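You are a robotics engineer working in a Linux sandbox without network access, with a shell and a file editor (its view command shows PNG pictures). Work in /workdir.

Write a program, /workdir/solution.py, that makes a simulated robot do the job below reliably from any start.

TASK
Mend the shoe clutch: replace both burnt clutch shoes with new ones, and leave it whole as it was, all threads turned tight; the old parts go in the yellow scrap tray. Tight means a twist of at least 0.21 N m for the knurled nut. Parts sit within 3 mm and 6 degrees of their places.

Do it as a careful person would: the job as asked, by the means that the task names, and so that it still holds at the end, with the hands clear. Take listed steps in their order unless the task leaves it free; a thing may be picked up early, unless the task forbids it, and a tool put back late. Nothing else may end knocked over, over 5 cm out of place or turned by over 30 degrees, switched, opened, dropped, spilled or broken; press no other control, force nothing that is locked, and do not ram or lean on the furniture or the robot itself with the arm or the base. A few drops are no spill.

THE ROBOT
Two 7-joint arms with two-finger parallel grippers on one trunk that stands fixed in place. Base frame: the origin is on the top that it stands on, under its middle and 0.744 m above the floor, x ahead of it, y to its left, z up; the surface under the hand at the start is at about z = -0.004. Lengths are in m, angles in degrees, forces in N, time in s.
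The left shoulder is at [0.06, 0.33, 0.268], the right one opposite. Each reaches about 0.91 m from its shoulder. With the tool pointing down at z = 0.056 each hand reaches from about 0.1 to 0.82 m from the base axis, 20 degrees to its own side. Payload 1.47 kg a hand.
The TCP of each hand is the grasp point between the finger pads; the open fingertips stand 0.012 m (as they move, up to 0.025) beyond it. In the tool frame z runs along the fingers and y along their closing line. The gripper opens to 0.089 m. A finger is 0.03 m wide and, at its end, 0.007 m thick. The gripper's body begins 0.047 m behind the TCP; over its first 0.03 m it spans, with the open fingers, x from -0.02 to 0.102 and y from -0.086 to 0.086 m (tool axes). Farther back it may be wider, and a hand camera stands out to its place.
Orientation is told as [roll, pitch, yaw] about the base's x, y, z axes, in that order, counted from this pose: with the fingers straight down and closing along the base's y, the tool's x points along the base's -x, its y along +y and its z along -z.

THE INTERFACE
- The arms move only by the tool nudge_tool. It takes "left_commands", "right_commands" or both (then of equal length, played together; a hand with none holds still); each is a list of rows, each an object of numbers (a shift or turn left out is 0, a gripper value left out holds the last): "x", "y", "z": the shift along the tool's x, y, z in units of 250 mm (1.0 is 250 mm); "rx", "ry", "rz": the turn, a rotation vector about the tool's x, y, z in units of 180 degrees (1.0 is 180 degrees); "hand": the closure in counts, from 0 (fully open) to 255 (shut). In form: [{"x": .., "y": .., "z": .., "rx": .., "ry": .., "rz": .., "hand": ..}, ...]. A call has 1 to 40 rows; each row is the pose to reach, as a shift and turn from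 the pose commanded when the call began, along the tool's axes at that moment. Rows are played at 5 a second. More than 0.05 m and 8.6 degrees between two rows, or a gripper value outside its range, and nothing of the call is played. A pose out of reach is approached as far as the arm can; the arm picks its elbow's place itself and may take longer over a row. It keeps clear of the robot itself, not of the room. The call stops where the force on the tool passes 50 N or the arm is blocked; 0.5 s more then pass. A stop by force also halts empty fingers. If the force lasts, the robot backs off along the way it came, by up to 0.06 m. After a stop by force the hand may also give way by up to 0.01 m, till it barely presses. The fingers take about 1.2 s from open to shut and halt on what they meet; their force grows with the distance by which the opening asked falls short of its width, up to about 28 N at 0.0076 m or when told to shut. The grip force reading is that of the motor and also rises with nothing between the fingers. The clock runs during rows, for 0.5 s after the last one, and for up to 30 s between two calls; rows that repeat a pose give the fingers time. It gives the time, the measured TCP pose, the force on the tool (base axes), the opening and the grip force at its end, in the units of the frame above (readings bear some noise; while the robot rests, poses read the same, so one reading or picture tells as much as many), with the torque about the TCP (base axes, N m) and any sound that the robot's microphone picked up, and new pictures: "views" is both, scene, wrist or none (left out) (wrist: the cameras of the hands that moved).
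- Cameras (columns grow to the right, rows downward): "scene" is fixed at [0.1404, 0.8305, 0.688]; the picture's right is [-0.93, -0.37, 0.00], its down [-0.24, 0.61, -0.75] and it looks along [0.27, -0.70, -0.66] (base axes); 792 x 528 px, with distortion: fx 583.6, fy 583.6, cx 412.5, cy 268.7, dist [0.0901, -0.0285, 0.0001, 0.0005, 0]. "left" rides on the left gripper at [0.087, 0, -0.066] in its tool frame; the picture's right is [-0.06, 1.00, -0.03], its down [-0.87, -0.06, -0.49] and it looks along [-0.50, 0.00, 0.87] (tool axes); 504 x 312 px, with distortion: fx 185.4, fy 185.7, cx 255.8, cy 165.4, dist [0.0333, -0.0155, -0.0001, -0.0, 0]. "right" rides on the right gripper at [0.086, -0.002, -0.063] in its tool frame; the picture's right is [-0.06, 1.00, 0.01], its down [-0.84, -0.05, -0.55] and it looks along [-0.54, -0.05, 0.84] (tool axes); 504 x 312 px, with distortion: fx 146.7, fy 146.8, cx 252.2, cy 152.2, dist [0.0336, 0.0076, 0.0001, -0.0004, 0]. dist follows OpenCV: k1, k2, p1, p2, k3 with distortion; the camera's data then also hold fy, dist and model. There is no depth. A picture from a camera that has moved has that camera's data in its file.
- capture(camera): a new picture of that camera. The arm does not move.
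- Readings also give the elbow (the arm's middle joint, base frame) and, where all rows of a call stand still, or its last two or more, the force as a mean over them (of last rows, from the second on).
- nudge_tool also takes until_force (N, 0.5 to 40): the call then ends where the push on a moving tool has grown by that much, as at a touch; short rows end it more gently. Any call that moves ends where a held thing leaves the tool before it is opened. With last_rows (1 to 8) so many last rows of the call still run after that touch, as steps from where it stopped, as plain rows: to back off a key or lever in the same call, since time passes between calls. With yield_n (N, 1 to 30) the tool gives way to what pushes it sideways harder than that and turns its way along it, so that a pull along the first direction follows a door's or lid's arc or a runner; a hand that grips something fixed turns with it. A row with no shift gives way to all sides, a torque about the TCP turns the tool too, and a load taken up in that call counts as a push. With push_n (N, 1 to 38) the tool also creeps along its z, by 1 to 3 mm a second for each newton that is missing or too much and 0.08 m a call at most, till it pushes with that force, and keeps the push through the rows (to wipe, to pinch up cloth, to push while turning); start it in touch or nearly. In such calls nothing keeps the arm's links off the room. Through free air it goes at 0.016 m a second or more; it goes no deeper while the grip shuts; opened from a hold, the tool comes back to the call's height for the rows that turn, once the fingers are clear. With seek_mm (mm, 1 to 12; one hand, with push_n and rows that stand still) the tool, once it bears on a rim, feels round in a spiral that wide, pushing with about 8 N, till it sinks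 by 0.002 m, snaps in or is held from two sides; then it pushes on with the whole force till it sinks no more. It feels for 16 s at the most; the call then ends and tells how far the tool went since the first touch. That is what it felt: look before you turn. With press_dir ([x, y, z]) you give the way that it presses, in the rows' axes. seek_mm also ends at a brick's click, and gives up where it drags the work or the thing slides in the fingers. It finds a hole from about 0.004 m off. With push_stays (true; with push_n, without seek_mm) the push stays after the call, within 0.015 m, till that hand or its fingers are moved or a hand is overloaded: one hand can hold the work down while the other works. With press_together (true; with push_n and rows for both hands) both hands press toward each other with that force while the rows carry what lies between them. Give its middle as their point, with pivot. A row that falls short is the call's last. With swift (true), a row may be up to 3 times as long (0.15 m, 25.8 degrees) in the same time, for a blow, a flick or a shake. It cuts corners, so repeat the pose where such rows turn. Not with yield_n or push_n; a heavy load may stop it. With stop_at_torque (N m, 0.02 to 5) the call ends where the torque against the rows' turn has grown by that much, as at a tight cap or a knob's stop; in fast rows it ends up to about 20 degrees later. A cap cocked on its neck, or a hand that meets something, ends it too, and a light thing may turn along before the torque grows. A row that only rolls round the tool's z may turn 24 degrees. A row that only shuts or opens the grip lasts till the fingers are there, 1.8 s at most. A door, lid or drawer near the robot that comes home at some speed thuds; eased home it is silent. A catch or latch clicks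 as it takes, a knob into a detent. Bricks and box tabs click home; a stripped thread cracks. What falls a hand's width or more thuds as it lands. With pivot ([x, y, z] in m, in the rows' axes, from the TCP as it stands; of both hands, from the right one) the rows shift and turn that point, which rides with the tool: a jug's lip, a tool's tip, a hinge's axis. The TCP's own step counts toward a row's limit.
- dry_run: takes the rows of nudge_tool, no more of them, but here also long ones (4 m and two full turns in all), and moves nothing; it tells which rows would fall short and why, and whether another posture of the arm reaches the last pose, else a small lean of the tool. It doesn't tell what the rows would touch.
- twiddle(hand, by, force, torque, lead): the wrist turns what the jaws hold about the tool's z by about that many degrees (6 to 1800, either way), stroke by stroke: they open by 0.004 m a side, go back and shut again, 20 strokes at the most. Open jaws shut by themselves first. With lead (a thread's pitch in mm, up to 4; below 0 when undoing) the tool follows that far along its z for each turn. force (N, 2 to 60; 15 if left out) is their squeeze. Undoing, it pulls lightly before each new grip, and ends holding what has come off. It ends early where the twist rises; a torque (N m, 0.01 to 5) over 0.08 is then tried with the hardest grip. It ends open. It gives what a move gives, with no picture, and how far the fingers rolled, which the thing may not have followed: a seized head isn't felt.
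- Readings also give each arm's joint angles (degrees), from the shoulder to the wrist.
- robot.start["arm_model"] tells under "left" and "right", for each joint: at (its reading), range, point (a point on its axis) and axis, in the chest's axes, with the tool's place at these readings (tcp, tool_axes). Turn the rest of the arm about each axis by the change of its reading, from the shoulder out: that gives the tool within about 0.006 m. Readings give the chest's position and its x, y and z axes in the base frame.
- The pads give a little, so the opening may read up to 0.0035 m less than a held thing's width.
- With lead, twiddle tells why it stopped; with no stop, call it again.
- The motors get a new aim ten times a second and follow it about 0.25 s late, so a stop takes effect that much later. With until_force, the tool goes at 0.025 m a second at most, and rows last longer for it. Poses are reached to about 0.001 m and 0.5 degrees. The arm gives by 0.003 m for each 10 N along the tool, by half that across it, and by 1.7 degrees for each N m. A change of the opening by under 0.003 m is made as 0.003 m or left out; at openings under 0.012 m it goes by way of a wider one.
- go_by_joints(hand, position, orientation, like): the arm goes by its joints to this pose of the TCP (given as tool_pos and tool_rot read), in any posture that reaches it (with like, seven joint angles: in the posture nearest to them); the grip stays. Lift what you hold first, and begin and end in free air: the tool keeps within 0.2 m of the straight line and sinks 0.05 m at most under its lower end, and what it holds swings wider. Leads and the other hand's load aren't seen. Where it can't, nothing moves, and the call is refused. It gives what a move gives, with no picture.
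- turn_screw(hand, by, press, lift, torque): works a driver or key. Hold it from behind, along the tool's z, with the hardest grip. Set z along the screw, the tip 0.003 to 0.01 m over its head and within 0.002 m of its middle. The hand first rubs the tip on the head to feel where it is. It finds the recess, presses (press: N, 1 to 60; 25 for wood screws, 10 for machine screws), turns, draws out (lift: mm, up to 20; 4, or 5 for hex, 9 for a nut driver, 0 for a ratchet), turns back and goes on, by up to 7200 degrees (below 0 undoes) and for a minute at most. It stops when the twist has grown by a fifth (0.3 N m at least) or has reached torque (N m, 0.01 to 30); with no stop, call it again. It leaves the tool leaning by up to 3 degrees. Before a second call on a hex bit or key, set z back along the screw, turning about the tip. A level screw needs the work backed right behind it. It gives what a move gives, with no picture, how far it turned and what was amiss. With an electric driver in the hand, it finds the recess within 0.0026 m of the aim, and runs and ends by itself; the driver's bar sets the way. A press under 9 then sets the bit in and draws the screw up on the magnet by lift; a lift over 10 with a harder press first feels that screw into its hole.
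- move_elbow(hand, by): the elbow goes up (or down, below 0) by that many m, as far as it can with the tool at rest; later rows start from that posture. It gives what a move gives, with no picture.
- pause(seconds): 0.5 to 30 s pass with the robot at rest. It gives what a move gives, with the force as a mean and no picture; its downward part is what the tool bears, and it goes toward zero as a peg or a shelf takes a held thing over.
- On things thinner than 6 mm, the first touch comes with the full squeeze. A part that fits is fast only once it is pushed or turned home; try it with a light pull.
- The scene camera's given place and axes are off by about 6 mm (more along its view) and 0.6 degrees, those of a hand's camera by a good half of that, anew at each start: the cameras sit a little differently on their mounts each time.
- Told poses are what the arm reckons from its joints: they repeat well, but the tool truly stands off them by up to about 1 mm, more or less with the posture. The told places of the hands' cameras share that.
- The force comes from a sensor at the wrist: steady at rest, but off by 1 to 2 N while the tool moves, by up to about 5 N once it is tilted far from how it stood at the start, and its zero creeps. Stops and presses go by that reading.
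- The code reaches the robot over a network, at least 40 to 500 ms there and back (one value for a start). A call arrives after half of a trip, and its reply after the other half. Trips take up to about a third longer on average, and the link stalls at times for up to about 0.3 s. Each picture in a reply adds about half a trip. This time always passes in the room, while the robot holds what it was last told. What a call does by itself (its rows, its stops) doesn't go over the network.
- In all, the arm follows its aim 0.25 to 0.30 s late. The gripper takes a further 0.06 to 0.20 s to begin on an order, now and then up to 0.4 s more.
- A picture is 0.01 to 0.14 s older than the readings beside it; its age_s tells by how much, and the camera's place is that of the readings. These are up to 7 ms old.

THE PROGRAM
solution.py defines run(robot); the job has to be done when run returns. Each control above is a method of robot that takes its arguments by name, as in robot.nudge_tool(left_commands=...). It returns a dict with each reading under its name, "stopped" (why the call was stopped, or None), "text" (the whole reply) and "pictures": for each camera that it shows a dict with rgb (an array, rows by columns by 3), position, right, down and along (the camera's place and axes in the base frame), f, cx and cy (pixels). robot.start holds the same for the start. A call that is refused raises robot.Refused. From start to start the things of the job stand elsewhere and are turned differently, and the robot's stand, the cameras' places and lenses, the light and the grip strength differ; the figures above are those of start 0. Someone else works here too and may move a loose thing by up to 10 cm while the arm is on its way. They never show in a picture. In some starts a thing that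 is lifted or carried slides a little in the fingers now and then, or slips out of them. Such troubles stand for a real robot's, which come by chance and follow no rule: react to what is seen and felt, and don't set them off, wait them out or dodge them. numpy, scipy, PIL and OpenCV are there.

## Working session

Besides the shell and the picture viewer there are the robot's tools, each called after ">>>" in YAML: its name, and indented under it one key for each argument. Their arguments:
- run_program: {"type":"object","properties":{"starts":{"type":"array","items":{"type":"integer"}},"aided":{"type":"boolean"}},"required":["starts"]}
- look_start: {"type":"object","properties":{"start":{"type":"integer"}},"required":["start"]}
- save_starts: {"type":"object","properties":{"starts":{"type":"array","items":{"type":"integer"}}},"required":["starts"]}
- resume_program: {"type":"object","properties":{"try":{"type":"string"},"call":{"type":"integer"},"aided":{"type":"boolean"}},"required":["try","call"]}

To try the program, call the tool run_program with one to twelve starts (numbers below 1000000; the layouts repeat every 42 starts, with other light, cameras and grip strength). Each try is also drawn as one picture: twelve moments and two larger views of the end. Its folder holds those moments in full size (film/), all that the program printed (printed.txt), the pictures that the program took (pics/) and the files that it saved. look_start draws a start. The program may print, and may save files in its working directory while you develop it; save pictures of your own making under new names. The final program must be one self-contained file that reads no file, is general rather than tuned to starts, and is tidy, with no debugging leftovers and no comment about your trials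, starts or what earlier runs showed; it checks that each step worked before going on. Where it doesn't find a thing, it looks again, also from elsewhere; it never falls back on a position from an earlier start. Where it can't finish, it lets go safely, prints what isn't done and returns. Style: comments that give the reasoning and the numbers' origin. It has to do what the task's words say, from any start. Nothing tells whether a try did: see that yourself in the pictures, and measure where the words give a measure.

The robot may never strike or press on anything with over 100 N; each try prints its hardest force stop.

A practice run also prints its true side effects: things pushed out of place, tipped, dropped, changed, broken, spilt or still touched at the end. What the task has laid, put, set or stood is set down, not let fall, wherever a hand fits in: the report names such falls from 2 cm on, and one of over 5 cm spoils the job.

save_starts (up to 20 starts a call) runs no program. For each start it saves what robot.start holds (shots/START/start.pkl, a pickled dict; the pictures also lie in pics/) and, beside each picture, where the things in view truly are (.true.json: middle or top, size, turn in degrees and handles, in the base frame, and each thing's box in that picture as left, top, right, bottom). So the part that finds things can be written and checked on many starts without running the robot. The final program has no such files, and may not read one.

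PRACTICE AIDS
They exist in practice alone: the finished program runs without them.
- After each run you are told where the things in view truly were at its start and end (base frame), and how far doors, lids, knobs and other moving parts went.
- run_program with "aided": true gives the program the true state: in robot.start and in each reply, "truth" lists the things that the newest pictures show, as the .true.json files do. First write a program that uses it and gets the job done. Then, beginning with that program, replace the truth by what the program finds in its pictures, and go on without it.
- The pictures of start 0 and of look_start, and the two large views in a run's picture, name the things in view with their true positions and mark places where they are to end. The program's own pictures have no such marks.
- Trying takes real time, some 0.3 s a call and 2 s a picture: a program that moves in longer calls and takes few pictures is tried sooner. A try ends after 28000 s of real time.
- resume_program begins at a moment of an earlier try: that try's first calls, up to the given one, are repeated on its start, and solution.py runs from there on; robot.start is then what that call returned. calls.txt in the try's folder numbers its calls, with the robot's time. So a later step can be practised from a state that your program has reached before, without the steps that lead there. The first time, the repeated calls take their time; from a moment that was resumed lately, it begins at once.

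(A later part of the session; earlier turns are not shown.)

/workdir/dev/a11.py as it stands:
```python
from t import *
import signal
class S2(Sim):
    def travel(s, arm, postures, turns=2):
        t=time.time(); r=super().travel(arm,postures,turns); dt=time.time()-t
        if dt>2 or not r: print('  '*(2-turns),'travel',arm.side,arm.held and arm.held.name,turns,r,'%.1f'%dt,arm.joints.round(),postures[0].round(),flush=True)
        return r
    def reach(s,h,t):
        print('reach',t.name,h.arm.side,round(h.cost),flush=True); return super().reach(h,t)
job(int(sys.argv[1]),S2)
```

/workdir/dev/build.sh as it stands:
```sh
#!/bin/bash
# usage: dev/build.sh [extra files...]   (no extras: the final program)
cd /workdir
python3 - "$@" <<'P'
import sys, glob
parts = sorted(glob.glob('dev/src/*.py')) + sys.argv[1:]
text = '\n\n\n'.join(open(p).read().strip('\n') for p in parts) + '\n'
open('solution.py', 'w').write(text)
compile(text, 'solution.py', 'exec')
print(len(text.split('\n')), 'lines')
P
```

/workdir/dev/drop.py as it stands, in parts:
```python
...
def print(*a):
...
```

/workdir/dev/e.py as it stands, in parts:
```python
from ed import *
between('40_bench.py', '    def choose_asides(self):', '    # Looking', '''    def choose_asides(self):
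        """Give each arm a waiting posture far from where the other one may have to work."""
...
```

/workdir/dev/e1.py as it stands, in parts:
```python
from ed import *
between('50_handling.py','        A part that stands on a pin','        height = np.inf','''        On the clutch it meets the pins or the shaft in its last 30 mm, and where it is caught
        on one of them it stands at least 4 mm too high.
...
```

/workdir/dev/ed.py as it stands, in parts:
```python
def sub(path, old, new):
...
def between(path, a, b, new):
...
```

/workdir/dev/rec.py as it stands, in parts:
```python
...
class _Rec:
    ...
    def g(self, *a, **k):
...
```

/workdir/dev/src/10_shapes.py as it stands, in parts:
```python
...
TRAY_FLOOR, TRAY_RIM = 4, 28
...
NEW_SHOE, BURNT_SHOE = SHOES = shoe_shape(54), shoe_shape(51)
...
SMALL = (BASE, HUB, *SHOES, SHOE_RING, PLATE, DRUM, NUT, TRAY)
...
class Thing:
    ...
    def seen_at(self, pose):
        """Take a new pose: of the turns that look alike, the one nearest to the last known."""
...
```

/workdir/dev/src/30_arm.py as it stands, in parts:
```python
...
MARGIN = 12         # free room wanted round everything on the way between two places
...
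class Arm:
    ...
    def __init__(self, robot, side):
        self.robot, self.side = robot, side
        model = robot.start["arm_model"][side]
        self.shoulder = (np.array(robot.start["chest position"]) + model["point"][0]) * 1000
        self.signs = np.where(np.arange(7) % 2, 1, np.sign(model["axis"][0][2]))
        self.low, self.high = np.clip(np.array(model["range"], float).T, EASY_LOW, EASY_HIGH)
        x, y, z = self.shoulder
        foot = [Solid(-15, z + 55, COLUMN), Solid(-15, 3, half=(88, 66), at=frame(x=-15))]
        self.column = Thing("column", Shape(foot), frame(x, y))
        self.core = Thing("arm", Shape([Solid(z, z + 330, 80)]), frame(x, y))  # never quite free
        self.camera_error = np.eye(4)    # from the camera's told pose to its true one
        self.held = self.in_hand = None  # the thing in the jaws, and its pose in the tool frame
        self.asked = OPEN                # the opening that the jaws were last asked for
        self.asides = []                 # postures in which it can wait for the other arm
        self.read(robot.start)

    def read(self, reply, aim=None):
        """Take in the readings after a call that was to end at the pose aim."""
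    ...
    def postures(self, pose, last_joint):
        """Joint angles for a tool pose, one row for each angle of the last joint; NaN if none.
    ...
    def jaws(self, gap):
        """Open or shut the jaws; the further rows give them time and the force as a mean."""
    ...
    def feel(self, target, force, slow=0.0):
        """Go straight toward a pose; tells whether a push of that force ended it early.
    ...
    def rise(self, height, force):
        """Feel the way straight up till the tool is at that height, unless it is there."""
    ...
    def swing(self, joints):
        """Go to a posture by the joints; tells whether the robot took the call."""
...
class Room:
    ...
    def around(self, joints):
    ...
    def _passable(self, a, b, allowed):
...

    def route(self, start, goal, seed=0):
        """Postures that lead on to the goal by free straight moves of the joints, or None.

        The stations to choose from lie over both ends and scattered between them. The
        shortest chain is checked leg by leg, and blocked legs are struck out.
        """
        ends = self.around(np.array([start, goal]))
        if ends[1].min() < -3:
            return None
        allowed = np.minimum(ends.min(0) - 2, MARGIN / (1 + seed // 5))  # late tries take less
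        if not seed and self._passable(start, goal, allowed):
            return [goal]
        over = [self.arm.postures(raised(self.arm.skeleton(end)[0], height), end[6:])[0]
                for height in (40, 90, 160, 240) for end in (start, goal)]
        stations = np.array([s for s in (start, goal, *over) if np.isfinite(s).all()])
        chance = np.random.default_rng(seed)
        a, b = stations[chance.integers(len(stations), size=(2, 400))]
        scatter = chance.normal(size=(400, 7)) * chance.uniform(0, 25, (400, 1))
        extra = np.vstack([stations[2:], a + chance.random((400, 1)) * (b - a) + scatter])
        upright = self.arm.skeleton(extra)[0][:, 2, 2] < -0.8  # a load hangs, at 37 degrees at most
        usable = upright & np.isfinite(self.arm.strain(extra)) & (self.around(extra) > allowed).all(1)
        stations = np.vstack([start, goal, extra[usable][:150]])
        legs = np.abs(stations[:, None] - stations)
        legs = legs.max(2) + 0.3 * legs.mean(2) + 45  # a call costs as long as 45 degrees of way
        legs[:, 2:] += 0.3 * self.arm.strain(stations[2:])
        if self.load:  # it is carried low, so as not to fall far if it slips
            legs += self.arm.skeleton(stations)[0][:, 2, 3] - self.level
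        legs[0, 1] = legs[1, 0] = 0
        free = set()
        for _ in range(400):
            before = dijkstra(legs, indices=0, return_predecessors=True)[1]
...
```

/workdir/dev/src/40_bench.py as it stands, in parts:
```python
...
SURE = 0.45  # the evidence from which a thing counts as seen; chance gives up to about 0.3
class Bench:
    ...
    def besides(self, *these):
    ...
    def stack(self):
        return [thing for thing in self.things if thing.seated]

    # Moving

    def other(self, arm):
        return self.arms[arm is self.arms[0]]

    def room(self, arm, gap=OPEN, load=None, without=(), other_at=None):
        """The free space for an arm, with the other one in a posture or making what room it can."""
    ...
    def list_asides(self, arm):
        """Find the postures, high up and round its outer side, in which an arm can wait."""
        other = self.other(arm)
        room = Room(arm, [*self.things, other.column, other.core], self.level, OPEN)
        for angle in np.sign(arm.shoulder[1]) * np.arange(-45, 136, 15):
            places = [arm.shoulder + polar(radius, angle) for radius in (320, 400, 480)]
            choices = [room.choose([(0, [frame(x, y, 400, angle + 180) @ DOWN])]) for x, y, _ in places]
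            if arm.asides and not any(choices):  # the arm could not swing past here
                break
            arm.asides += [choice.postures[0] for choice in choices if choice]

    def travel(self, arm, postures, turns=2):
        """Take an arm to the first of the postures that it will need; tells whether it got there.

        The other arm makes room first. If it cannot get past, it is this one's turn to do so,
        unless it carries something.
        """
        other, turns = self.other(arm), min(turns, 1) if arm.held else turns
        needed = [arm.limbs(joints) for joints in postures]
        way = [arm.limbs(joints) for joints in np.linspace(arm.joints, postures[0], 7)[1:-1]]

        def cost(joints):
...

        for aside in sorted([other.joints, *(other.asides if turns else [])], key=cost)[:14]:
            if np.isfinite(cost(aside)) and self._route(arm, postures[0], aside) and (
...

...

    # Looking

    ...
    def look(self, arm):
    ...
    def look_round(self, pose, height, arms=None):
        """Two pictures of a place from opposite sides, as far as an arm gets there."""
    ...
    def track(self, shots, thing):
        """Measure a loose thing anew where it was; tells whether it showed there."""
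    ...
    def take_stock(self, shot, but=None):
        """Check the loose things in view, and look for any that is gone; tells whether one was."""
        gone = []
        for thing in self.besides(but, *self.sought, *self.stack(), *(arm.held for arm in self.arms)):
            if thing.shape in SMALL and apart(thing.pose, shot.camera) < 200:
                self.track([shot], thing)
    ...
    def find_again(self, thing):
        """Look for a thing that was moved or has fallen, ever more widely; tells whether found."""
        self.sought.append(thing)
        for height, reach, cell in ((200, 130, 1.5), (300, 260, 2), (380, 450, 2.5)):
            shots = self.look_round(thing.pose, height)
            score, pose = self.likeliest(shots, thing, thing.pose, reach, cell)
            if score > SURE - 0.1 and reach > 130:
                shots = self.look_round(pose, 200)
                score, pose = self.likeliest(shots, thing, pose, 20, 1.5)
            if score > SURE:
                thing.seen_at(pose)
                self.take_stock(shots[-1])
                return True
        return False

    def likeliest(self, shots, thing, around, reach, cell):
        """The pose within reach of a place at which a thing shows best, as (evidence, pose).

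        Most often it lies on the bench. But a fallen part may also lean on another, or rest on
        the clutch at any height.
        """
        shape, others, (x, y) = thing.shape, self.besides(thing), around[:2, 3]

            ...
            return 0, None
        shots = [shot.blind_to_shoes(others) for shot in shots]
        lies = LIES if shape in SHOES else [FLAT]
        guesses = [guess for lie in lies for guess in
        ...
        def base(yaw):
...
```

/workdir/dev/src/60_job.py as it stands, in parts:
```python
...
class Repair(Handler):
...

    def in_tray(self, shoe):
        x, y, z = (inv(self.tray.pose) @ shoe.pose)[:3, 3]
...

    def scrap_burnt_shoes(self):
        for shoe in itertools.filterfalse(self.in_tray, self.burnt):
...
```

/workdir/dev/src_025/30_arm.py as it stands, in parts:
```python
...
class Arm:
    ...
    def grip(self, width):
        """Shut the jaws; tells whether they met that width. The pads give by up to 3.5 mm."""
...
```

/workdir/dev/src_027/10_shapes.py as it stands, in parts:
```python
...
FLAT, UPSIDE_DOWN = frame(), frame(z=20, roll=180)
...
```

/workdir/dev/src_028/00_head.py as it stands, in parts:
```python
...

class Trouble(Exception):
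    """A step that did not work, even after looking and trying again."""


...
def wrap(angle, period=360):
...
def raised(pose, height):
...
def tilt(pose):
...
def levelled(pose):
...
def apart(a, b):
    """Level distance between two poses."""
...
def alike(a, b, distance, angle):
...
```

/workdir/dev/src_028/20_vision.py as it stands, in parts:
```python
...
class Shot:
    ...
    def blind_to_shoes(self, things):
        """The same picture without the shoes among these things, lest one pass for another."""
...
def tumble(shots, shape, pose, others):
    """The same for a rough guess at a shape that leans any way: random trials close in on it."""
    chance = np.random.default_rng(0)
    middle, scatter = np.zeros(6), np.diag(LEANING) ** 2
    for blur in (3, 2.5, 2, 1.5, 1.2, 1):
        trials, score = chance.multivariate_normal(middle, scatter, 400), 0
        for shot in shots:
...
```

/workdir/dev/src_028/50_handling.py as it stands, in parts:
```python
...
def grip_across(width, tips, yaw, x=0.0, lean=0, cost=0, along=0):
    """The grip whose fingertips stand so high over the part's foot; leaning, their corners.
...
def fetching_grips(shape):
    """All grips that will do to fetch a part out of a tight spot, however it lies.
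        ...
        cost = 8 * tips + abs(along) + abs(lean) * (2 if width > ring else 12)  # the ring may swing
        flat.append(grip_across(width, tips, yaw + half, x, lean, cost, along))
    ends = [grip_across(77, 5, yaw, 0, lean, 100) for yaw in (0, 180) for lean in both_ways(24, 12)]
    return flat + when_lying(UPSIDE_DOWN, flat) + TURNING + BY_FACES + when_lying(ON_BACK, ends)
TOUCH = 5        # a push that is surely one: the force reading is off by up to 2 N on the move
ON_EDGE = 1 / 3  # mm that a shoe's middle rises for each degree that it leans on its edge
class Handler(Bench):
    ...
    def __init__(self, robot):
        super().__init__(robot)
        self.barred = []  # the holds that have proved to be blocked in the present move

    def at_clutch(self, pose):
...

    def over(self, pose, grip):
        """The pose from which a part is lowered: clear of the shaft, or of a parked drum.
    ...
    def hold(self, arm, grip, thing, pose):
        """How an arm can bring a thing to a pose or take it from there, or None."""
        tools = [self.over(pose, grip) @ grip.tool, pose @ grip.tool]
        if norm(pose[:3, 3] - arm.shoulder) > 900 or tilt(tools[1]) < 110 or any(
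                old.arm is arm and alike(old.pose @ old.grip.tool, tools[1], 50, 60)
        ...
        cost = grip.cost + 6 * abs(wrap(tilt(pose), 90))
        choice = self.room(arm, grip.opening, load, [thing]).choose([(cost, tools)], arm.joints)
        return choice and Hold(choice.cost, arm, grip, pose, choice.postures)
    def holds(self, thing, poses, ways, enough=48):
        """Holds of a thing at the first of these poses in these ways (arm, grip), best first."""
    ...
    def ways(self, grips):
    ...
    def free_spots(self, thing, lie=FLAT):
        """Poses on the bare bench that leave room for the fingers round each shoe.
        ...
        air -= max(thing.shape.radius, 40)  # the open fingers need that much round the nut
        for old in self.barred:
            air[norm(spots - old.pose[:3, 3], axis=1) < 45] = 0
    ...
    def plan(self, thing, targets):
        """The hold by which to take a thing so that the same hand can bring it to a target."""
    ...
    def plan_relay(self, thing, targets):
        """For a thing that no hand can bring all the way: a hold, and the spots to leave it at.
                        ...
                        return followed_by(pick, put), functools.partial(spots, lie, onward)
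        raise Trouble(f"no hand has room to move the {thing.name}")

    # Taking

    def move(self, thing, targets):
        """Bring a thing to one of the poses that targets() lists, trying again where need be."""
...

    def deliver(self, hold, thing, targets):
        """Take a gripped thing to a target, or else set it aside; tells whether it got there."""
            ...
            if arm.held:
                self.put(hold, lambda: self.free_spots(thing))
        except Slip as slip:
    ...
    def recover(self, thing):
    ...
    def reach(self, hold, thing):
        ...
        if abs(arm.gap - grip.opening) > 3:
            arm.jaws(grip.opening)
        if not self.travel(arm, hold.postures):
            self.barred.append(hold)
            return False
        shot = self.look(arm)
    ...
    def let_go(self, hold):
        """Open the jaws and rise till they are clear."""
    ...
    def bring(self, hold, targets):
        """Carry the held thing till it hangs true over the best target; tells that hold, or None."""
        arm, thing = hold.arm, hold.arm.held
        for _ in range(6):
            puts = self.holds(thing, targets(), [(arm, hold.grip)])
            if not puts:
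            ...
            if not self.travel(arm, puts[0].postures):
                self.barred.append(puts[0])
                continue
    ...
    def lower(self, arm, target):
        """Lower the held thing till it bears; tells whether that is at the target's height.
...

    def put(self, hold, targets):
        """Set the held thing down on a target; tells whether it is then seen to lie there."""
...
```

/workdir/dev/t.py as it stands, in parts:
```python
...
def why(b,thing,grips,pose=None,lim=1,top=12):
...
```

View /workdir/dev/s1.png

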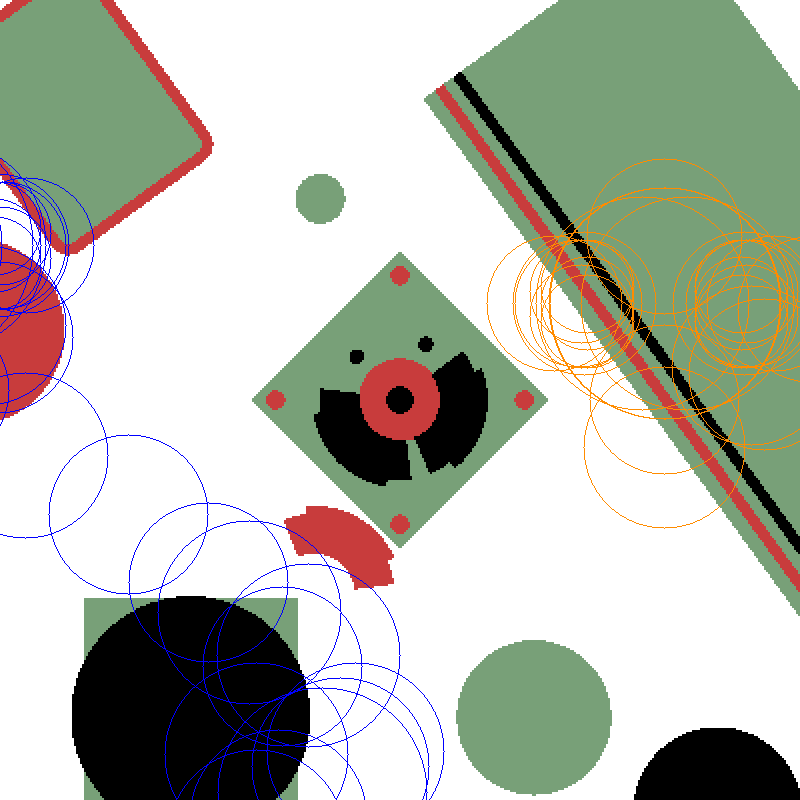

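```bash
cd /workdir/dev; python3 - <<'E'
from ed import *
H='50_handling.py'
sub(H, """        flat.append(grip_across(width, tips, yaw + half, x, lean, cost, along))
""", """        grip = grip_across(width, tips, yaw + half, x, lean, cost, along)
        flat.append(grip._replace(opening=width + 6))
""")
sub(H, "        self.barred = []  # the holds that have proved to be blocked in the present move", "        self.failed = []  # the holds that have not worked in the present move")
between(H, "        if norm(pose[:3, 3] - arm.shoulder) > 900", "        choice = self.room(arm, grip.opening, load", """        failures = sum(old.arm is arm and alike(old.pose @ old.grip.tool, tools[1], 50, 60)
                       for old in self.failed)
        if norm(pose[:3, 3] - arm.shoulder) > 900 or tilt(tools[1]) < 110 or failures > 1:
            return None
        load = None if pose is thing.pose else (thing.shape, inv(grip.tool))
        cost = grip.cost + 6 * abs(wrap(tilt(pose), 90)) + 200 * failures
""")
sub(H, "        for old in self.barred:", "        for old in self.failed:")
sub(H, """        raise Trouble(f"no hand has room to move the {thing.name}")

    # Taking
""", """        return None, None

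    # Taking
""")
between(H, "    def move(self, thing, targets):", "    def deliver(", '''    def move(self, thing, targets, waiting=()):
        """Bring a thing to one of the poses that targets() lists, trying again where need be."""
        for _ in range(16):
            pick, goal = self.plan(thing, targets()), targets
            if not pick:
                pick, goal = self.plan_relay(thing, targets())
            if not pick:
                self.make_room(thing, waiting)
            elif self.reach(pick, thing) and self.deliver(pick, thing, goal) and goal is targets:
                self.failed, self.sought = [], []
                return
        raise Trouble(f"the {thing.name} could not be moved")

    def make_room(self, thing, waiting):
        """Move the nearest part away from a thing, unless that part is waiting for room itself."""
        parts = [part for part in self.loose(thing, self.tray, *waiting) if not self.in_tray(part)]
        part = min(parts, key=lambda part: apart(part.pose, thing.pose), default=None)
        if not part or apart(part.pose, thing.pose) > 150:
            raise Trouble(f"no hand has room to move the {thing.name}")
        self.move(part, lambda: [spot for spot in self.free_spots(part) if apart(spot, thing.pose) > 160],
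                  [*waiting, thing])

''')
sub(H, """    def over(self, pose, grip):""", """    def in_tray(self, thing):
        x, y, z = (inv(self.tray.pose) @ thing.pose)[:3, 3]
        return abs(x) < 63 and abs(y) < 48 and z < TRAY_RIM

    def over(self, pose, grip):""")
between('60_job.py', "    def in_tray(self, shoe):", "    def scrap_burnt_shoes", "")
sub(H, "            self.barred.append(hold)\n", "            self.failed.append(hold)\n")
sub(H, """        arm.jaws(grip.opening)
        arm.feel(top, 2 * TOUCH)
""", """        self.failed.append(hold)
        arm.jaws(grip.opening)
        arm.feel(top, 2 * TOUCH)
""")
sub(H, """        for _ in range(6):
            puts""", """        for _ in range(8):
            puts""")
sub(H, "self.barred.append(puts[0])", "self.failed.append(puts[0])")
between(H, "    def put(self, hold, targets):", None, '''    def put(self, hold, targets, anyhow=False):
        """Set the held thing down on a target; tells whether it is then seen to lie there.

        With anyhow it is let go at the last try wherever it bears: it may hang askew.
        """
        arm, thing = hold.arm, hold.arm.held
        for last in (False, False, anyhow):
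            put = self.bring(hold, targets)
            if not put:
                break
            target, top, seat = put.pose, arm.aim, self.at_clutch(put.pose)
            if self.lower(arm, target) or last:
                self.let_go(hold)
                steep = tilt(target) > 45  # then it may fall either way
                thing.pose = target if steep else raised(levelled(target), -ON_EDGE * tilt(target))
                if steep or not self.track([self.look(arm)], thing):
                    self.recover(thing)
                thing.seated = seat and alike(thing.pose, target, 2.5, 4)
                return thing.seated if seat else apart(thing.pose, target) < 12
            arm.rise(top[2, 3], 4 * TOUCH)
            if not seat:  # something may have been moved there
                self.failed.append(put)
                for shot in self.look_round(target, 260):
                    self.take_stock(shot)
        return False
''')
sub(H, "                self.put(hold, lambda: self.free_spots(thing))", "                self.put(hold, lambda: self.free_spots(thing), anyhow=True)")
B='40_bench.py'
sub(B, """        return [thing for thing in self.things if thing.seated]
""", """        return [thing for thing in self.things if thing.seated]

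    def loose(self, *but):
        held = [arm.held for arm in self.arms]
        return [thing for thing in self.besides(*but, *held, *self.stack()) if thing.shape in SMALL]
""")
sub(B, """        for thing in self.besides(but, *self.sought, *self.stack(), *(arm.held for arm in self.arms)):
            if thing.shape in SMALL and apart(thing.pose, shot.camera) < 200:""", """        for thing in self.loose(but, *self.sought):
            if apart(thing.pose, shot.camera) < 200:""")
between(B, "        self.sought.append(thing)\n", "    def likeliest(", '''        self.sought.append(thing)
        best = SURE - 0.1, None, None  # a doubtful sighting is better than none: the jaws will tell
        for height, reach, cell in ((200, 130, 1.5), (300, 260, 2), (380, 450, 2.5)):
            shots = self.look_round(thing.pose, height)
            score, pose = self.likeliest(shots, thing, thing.pose, reach, cell)
            if score > SURE - 0.15 and reach > 130:
                shots = self.look_round(pose, 200)
                score, pose = self.likeliest(shots, thing, pose, 20, 1.5)
            if score > best[0]:
                best = score, pose, shots[-1]
            if score > SURE:
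                break
        _, pose, shot = best
        if shot:
            scrap_over = thing.shape is BURNT_SHOE and tilt(pose) > 120  # either face may be up
            thing.seen_at(pose @ UPSIDE_DOWN if scrap_over else pose)
            self.take_stock(shot)
        return bool(shot)

''')
sub(B, """        shots = [shot.blind_to_shoes(others) for shot in shots]
""", """        for other in self.loose(thing):  # a falling part may have nudged them
            self.track(shots, other)
        shots = [shot.blind_to_shoes(others) for shot in shots]
""")
E
grep -n barred src/*.py *.py | head; cat a6.py; cat dd.py; cat a9.py
```

```text
dd.py:17:    D=pickle.load(open(f,'rb')); b=Repair.__new__(Repair); b.things=[]; b.level=D['level']; b.sought=[]; b.barred=[]; b.arms=[]; b.clutter=None
from t import *
def load(run,n,k):
    D=pickle.load(open(f'/workdir/runs/{run}_start{n}/drop_{k:02d}.pkl','rb'))
    kk,b,rest=setup(n,Sim); b.o=''; b.things=[]; b.level=D['level']
    for nm,s,p,se,me in D['known']:
        t=b.add(nm,globals()[s],D['found'] if me else p,seated=se and not me)
        if me: T_=t
        if nm=='base': b.base=t
        if nm=='tray': b.tray=t
    [b.list_asides(a) for a in b.arms]
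    return b,T_,D
if __name__=='__main__':
  for n in (18,28):
    b,t,D=load('026',n,3)
    print(n,t.name,(inv(b.base.pose)@t.pose)[:3,3],tilt(t.pose),t.pose[:3,2],t.pose[:3,3])
    why(b,t,GRIPS[PLATE],top=8,lim=3)
"""the recorded searches as an offline set"""
from off import *
def unslim(x):
    d,ce,parts,gap=x
    P=[]
    for n,p,b in parts:
        if b is not None: P.append(Thing(n,Balls(np.c_[b[0],b[1]])))
        elif n=='mast': P.append(MAST)
        elif n=='hand': P.append(Thing(n,hand_shape(gap),p))
        else: P.append(Thing(n,Shape([Solid(-15,323,COLUMN),Solid(-15,3,half=(88,66),at=frame(x=-15))]),p))
    cam=told_camera(d); h=min([p for p in P if p.name=='hand'],key=lambda p:norm(p.pose[:3,3]-cam[:3,3]))
    arm=type('A',(),dict(camera_error=ce,hand=staticmethod(lambda:h)))
    return Shot(d,P,arm)
def mid(t):
    e=t.shape.edges[:,:3]; return apply(t.pose,np.array([[0,0,e[:,2].max()/2]]))[0]
def case(f):
    D=pickle.load(open(f,'rb')); b=Repair.__new__(Repair); b.things=[]; b.level=D['level']; b.sought=[]; b.barred=[]; b.arms=[]; b.clutter=None
    for nm,s,p,se,me in D['known']:
        t=b.add(nm,globals()[s],p,seated=se)
        if me: T_=t
        if nm in('base','tray','hub'): setattr(b,nm,t)
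    tr={}
    for t in D['truth']:
        if 'centre' in t: tr[(t['name'],round(t['centre'][0],2),round(t['centre'][1],2))]=t
    D['tr']=list(tr.values()); D['shots']=[unslim(x) for x in D['rounds'][0][0]]; D['more']=[unslim(x) for x in D['extra']]; D['args']=D['rounds'][0][1]
    key=T_.name.split()[-1]
    same=[t for t in D['tr'] if key in t['name'] and ('burnt' in t['name'])==('burnt' in T_.name)]
    D['loose']=[t for t in same if all(norm(np.array(t['centre'])*1000-mid(o))>17 for o in b.besides(T_) if o.shape is T_.shape or (o.shape in SHOES and T_.shape in SHOES))]
    D['id']=f.split('/')[-2].replace('_start','s')[1:]+'.'+f[-6:-4]
    return b,T_,D
FILES=sorted(glob.glob('/workdir/runs/02[6-9]_*/drop_*.pkl'))+sorted(glob.glob('/workdir/runs/03*/drop_*.pkl'))
def by_id(i): r,s=i.split('s'); n,k=s.split('.'); return case(f'/workdir/runs/0{r}_start{n}/drop_{k}.pkl')
def crop(shot,p,items=(),half=45,scale=2.5):
    u,v=shot.project(np.array([p],float))[0]; return draw(shot,items,scale,(round(u)-half,round(v)-half,round(u)+half,round(v)+half))[:int(2*half*scale),:int(2*half*scale)]
def true_pose(x,shape,shots,level):
    c=np.array(x['centre'])*1000; G=[]
    if x['tilt']<3: G=[frame(*c,x['yaw'])@frame(z=-10)]
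    else:
        for a in range(0,360,15):
            R=change([0,0,0,*polar(x['tilt'],a)[:2],0])
            for y in (range(0,360,15) if x['tilt']<178 else [0]):
                P=frame(*c)@R@frame(yaw=y)@frame(z=-10)
                if 80<x['tilt']<100 and P[2,0]>-.9: continue
                G.append(P)
        sc=sum(s.agreement(shape.edges,G,1.5) for s in shots); G=[G[i] for i in np.argsort(-sc)[:12]]
    return rank(shots,shape,G,[],spread=(1,1,1,3,3,6) if x['tilt']>=3 else (1,1,.5,.02,.02,1),widths=(2.5,1.5))[0]
def shoe_cases(make=False):
    if make:
        out=[];seen={}
        for f in FILES:
            b,t,D=case(f)
            if t.shape not in SHOES: continue
            shoes=[x for x in D['tr'] if 'shoe' in x['name'] and x['centre'][2]>-.1]; P=None
            for x in D['loose']:
                c=np.array(x['centre'])*1000; k=(f.split('/')[-2],)+tuple((c/25).round())
                if seen.get(k,0)>1 or norm(c[:2]-D['args'][0][:2,3])>170: continue
                seen[k]=seen.get(k,0)+1
                P=P or [('burnt' in y['name'],true_pose(y,SHOES['burnt' in y['name']],D['shots']+D['more'],b.level)[1]) for y in shoes]
                out.append((f,P,shoes.index(x)))
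        pickle.dump(out,open('shoes.pkl','wb'))
    for f,P,i in pickle.load(open('/workdir/dev/shoes.pkl','rb')):
        b,t,D=case(f); b.things=[o for o in b.things if o.shape not in SHOES]
        S=[b.add('burnt shoe' if k else 'new shoe',SHOES[k],p,seated=bool(apart(p,b.base.pose)<40 and tilt(p)<2)) for k,p in P]
        yield b,S[i],D
from dd import *
import time
k,m=int(sys.argv[1]),int(sys.argv[2]); lo=int(sys.argv[3]) if len(sys.argv)>3 else 0
for i,(b,t,D) in enumerate(shoe_cases()):
    if i%m!=k or i<lo: continue
    true=t.pose; o=b.besides(t); t0=time.time(); row=[]
    for shots in (D['shots'],):
        bl=[s.blind_to([x for x in o if x.shape in SMALL]) for s in shots]
        sc,p=b.likeliest(shots,t,*D['args']); d=difference(true,p) if p is not None else np.ones(6)*99
        row.append('true %.2f/%.2f found %.2f d %3.0f %3.0f %s'%(evidence(shots,t.shape,true,o),evidence(bl,t.shape,true,o),sc,norm(d[:3]),norm(d[3:]),'  ' if norm(d[:3])<3 and norm(d[3:])<10 else 'XX'))
    print('%2d %-9s %-5s t%3.0f r%3.0f'%(i,D['id'],t.name[:4],tilt(true),apart(true,D['args'][0])),' | '.join(row),'%.0fs'%(time.time()-t0),flush=True)
```

```bash
cd /workdir/dev; sed -i 's/b.barred=\[\]/b.failed=[]/' dd.py; cat > a16.py <<'E'
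from a6 import *
for n,k in ((3,12),(7,3),(14,5),(37,len(glob.glob('/workdir/runs/027_start37/drop_*'))-1)):
    b,t,D=load('027',n,k); t0=time.time()
    print(n,t.name,(inv(b.base.pose)@t.pose)[:3,3],round(tilt(t.pose)),t.pose[2,:3],t.pose[:3,3],sorted((round(apart(o.pose,t.pose)),o.name) for o in b.besides(t))[:2])
    print(len(b.holds(t,[t.pose],b.ways(fetching_grips(t.shape)),None)),'holds')
    why(b,t,[g for g in fetching_grips(t.shape) if tilt(t.pose@g.tool)>110],top=2,lim=3)
E
OMP_NUM_THREADS=1 python3 a16.py; (OMP_NUM_THREADS=1 timeout 500 python3 t.py $(seq 0 2 41) > t0.txt 2>&1) & (OMP_NUM_THREADS=1 timeout 500 python3 t.py $(seq 1 2 41) > t1.txt 2>&1); wait; cat t0.txt t1.txt | sed 's/^\([0-9]*\) [^|!]*/\1 /; s/ calls//; s/ deg//; s/ high//' | sort -n | paste - - - -
```

```text
3 new shoe [ 125.28 -171.42   18.26] 90 [-1.  0.  0.] [403.82 110.59   8.53] [(52, 'nut'), (92, 'drum')]
2 holds
l 30 {'leaflet': 1} [ 89.  22. -52. 142.  38.  29. 142.]
r 30 {'leaflet': 1} [  96.   49.  -50.  104.   48.   51. -114.]
7 new shoe [106.94 -94.63  18.81] 90 [ 1. -0. -0.] [414.71 207.91   9.66] [(143, 'base'), (143, 'hub')]
0 holds
r 6 {'base': -2, 'leaflet': -1} [ 69.  58.  10.  75. -66.  75. 132.]
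r 3 {'base': -3, 'leaflet': -1} [ 65.  58.  14.  76. -68.  76. 132.]
14 new shoe [ 21.83 191.93  19.75] 180 [-0.  0. -1.] [ 77.2  228.84  17.96] [(102, 'drum'), (158, 'good shoe')]
0 holds
l 72 {'own': -7, 'drum': -1, 'good shoe': 2} [ 30. -20.  21. 177.  31.  58.   8.]
r 68 {'drum': -1, 'column': -7} [  89.   35.  -13.  107.   58.   54. -130.]
37 burnt shoe [-39.07  -3.95  46.58] 28 [0.32 0.36 0.88] [187.77 274.63  44.19] [(6, 'good shoe'), (38, 'wall')]
1 holds
l 21 {'burnt shoe': 1} [ 43. -60. -76. 171. -35.  71.  30.]
l 2 {'hub': 0, 'good shoe': 1} [ 40. -60. -76. 174. -37.  69.  30.]
0 | 42 2637 7s []	1 | 50 3446 6s []	2 | 50 3015 8s []	3 | 49 3460 9s []
4 | 63 3810 62s [155]	5 | 51 3672 7s []	6 | 46 3288 8s []	7 | 52 3659 8s []
8 | 55 3102 15s []	9 | 52 3352 8s []	10 | 63 3953 16s []	11 | 65 4150 77s []
12 | 60 3536 13s [154]	13 | 52 3872 96s []	14 | 54 3509 8s []	15 | 49 3303 8s []
16 | 50 3305 8s []	17 | 67 3605 28s [214]	18 | 55 3354 8s []	19 | 53 3610 9s []
20 | 49 3050 7s []	21 | 48 3404 9s []	22 | 65 4088 14s []	23 | 48 3294 9s []
24 | 51 3443 13s []	25 | 50 3343 12s []	26 | 51 3036 16s []	27 | 75 4580 51s [157]
28 | 83 4222 11s []	29 | 51 2907 7s []	31 | 49 3279 7s []	33 | 75 5162 21s []
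35 | 51 3277 8s []			
```

```bash
cd /workdir/dev; for n in 30 37; do (OMP_NUM_THREADS=1 timeout 60 python3 a11.py $n 2>&1 | sed 's/\. / /g; s/  */ /g' | cut -c1-160 | grep -v "False 0\.[0-9]" | head -22 > t$n.txt) & done; wait; cat t30.txt t37.txt
```

```text
reach nut right 66
reach drum right 56
reach side plate right 90
reach burnt shoe left 163
reach burnt shoe left 101
reach new shoe right 160
reach new shoe left 148
 travel left None 2 False 19.8 [-60 -14 0 103 -0 91 0.] [123 -18 0 163 0 35 -94.]
reach new shoe right 333
reach nut right 62
reach drum right 55
reach side plate right 90
 travel right None 0 False 2.8 [ 88 8 0 133 -0 40 8.] [-15 -29 0 115 0 93 0.]
 travel right None 0 False 2.7 [ 88 8 0 133 -0 40 8.] [-15 -14 0 103 0 91 0.]
 travel right None 0 False 2.4 [ 88 8 0 133 -0 40 8.] [-15 2 -0 86 0 92 0.]
 travel right None 0 False 2.3 [ 88 8 0 133 -0 40 8.] [-30 -29 -0 115 0 93 0.]
 travel right None 0 False 2.2 [ 88 8 0 133 -0 40 8.] [-30 -14 -0 103 0 91 0.]
 travel right None 0 False 2.1 [ 88 8 0 133 -0 40 8.] [-30 2 0 86 0 92 0.]
 travel right None 0 False 1.8 [ 88 8 0 133 -0 40 8.] [-45 2 -0 86 0 92 0.]
 travel right None 0 False 2.0 [ 88 8 0 133 -0 40 8.] [-45 -29 -0 115 0 93 0.]
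 travel right None 0 False 1.9 [ 88 8 0 133 -0 40 8.] [-45 -14 0 103 0 91 0.]
 travel right None 0 False 1.6 [ 88 8 0 133 -0 40 8.] [-60 2 -0 86 0 92 0.]
 travel right None 0 False 1.8 [ 88 8 0 133 -0 40 8.] [-60 -29 -0 115 0 93 0.]
 travel right None 0 False 1.8 [ 88 8 0 133 -0 40 8.] [-60 -14 0 103 0 91 0.]
 travel right None 0 False 1.8 [ 88 8 0 133 -0 40 8.] [-75 -29 -0 115 0 93 0.]
 travel right None 0 False 1.7 [ 88 8 0 133 -0 40 8.] [-75 -14 -0 103 0 91 0.]
 travel left None 1 False 29.9 [ 45 -14 -0 103 -0 91 0.] [-135 -14 0 103 -0 91 0.]
 travel right None 0 False 2.8 [ 88 8 0 133 -0 40 8.] [-15 -29 0 115 0 93 0.]
 travel right None 0 False 2.6 [ 88 8 0 133 -0 40 8.] [-15 -14 0 103 0 91 0.]
 travel right None 0 False 2.5 [ 88 8 0 133 -0 40 8.] [-15 2 -0 86 0 92 0.]
 travel right None 0 False 2.3 [ 88 8 0 133 -0 40 8.] [-30 -29 -0 115 0 93 0.]
```

```bash
cd /workdir/dev; python3 - <<'E'
from ed import *
B='40_bench.py'; A='30_arm.py'
between(B, "            if arm.asides and not any(choices):", "    def travel(", """            if any(choices):
                arm.asides.append([choice.postures[0] for choice in choices if choice])
            elif arm.asides:  # the arm could not swing past here
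                break
        del arm.asides[:-10]  # the inner ones are only for an arm that has few others

""")
sub(A, "# postures in which it can wait for the other arm", "# for some headings, postures in which it can wait")
between(B, "        for aside in sorted([other.joints,", "    # Looking", """        asides = [min(row, key=cost) for row in other.asides if turns]
        for aside in sorted([other.joints, *asides], key=cost):
            legs = np.isfinite(cost(aside)) and self._route(arm, postures[:1], aside)
            if legs and (aside is other.joints or self.travel(other, [aside], turns - 1)):
                return self._drive(arm, legs)
        return False

    def _route(self, arm, legs, other_at, direct=True):
        room = self.room(arm, arm.gap, arm.held and (arm.held.shape, arm.in_hand), other_at=other_at)
        routes = (room.route(arm.joints, legs, margin, direct) for margin in (MARGIN, MARGIN / 2))
        return next(filter(None, routes), None)

    def _drive(self, arm, legs):
        refused = False
        for _ in range(6):
            route = self._route(arm, legs[-1:] if refused else legs, self.other(arm).joints, not refused)
            legs = route or legs
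            while route:
                refused = not arm.swing(route[0])
                if refused:
                    break
                astray = np.abs(arm.joints - route.pop(0)).max() > 8
                if not route:
                    return True
                if astray:  # the rest of the way was checked from another posture
                    break
        return False

""")
between(A, "    def route(self, start, goal, seed=0):", "        over = [", '''    def route(self, start, legs, margin, direct):
        """Postures that lead to the last of some legs by free straight moves of the joints, or None.

        The stations to choose from lie on those legs, over both ends and scattered between them.
        The shortest chain is checked link by link, and blocked links are struck out.
        """
        *known, goal = legs
        ends = self.around(np.array([start, goal]))
        if ends[1].min() < -3:
            return None
        allowed = np.minimum(ends.min(0) - 2, margin)
        if direct and self._passable(start, goal, allowed):
            return [goal]
''')
between(A, "        chance = np.random.default_rng(seed)", "        upright =", """        a, b = stations[CHANCE.integers(len(stations), size=(2, 400))]
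        scatter = CHANCE.normal(size=(400, 7)) * CHANCE.uniform(0, 25, (400, 1))
        extra = np.vstack([*known, stations[2:], a + CHANCE.random((400, 1)) * (b - a) + scatter])
""")
s=open('src/'+A).read(); i=s.index("        legs = np.abs(stations[:, None] - stations)")
open('src/'+A,'w').write(s[:i]+s[i:].replace('legs','links'))
sub('20_vision.py', "    chance = np.random.default_rng(0)\n", "")
sub('20_vision.py', "chance.multivariate", "CHANCE.multivariate")
sub('00_head.py', "\n\nclass Trouble", "\nCHANCE = np.random.default_rng(0)\n\n\nclass Trouble")
E
cat > all.sh <<'E'
#!/bin/bash
cd /workdir/dev; export OMP_NUM_THREADS=1; L="${@:-$(seq 0 41)}"
echo $L | tr ' ' '\n' | xargs -P 2 -I{} sh -c 'timeout 100 python3 t.py {} || echo {} TIMEOUT' > tall.txt 2>&1
sed 's/^\([0-9]*\) n[^|!]*/\1 /; s/ calls//; s/ deg//; s/ high//' tall.txt | sort -n | paste - - - -
E
chmod +x all.sh; ./all.sh
```

```text
0 | 42 2617 7s []	1 | 50 3476 6s []	2 | 50 3018 8s []	3 | 49 3463 9s []
4 | 62 3702 22s [155]	5 | 51 3685 7s []	6 | 46 3267 8s []	7 | 52 3676 8s []
8 | 55 3112 15s []	9 | 52 3366 8s []	10 | 63 3923 14s []	11 | 65 4226 10s []
12 | 60 3484 10s []	13 | 56 4539 16s []	14 | 54 3498 8s []	15 | 49 3278 8s []
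16 | 50 3293 8s []	17 | 68 3594 26s [204]	18 | 55 3355 8s []	19 | 53 3607 8s []
20 | 49 3008 7s []	21 | 48 3399 8s []	22 | 65 4114 14s []	23 | 47 3247 8s []
24 | 51 3452 12s []	25 | 50 3341 12s []	26 | 51 3082 16s []	27 | 76 4527 33s []
28 | 83 4228 10s []	29 | 51 2910 7s []	30 | 58 3869 26s []	31 | 49 3237 8s []
32 | 51 3552 7s []	33 | 70 4652 11s []	34 | 63 4015 8s []	35 | 51 3269 8s []
36 | 46 2927 7s []	37 | 78 4411 12s []	38 | 50 3793 8s []	39 | 61 3932 13s []
40 | 53 3279 8s []	41 | 60 3374 8s []		
```

```bash
cd /workdir; dev/build.sh dev/rec.py
```

```text
2121 lines
```

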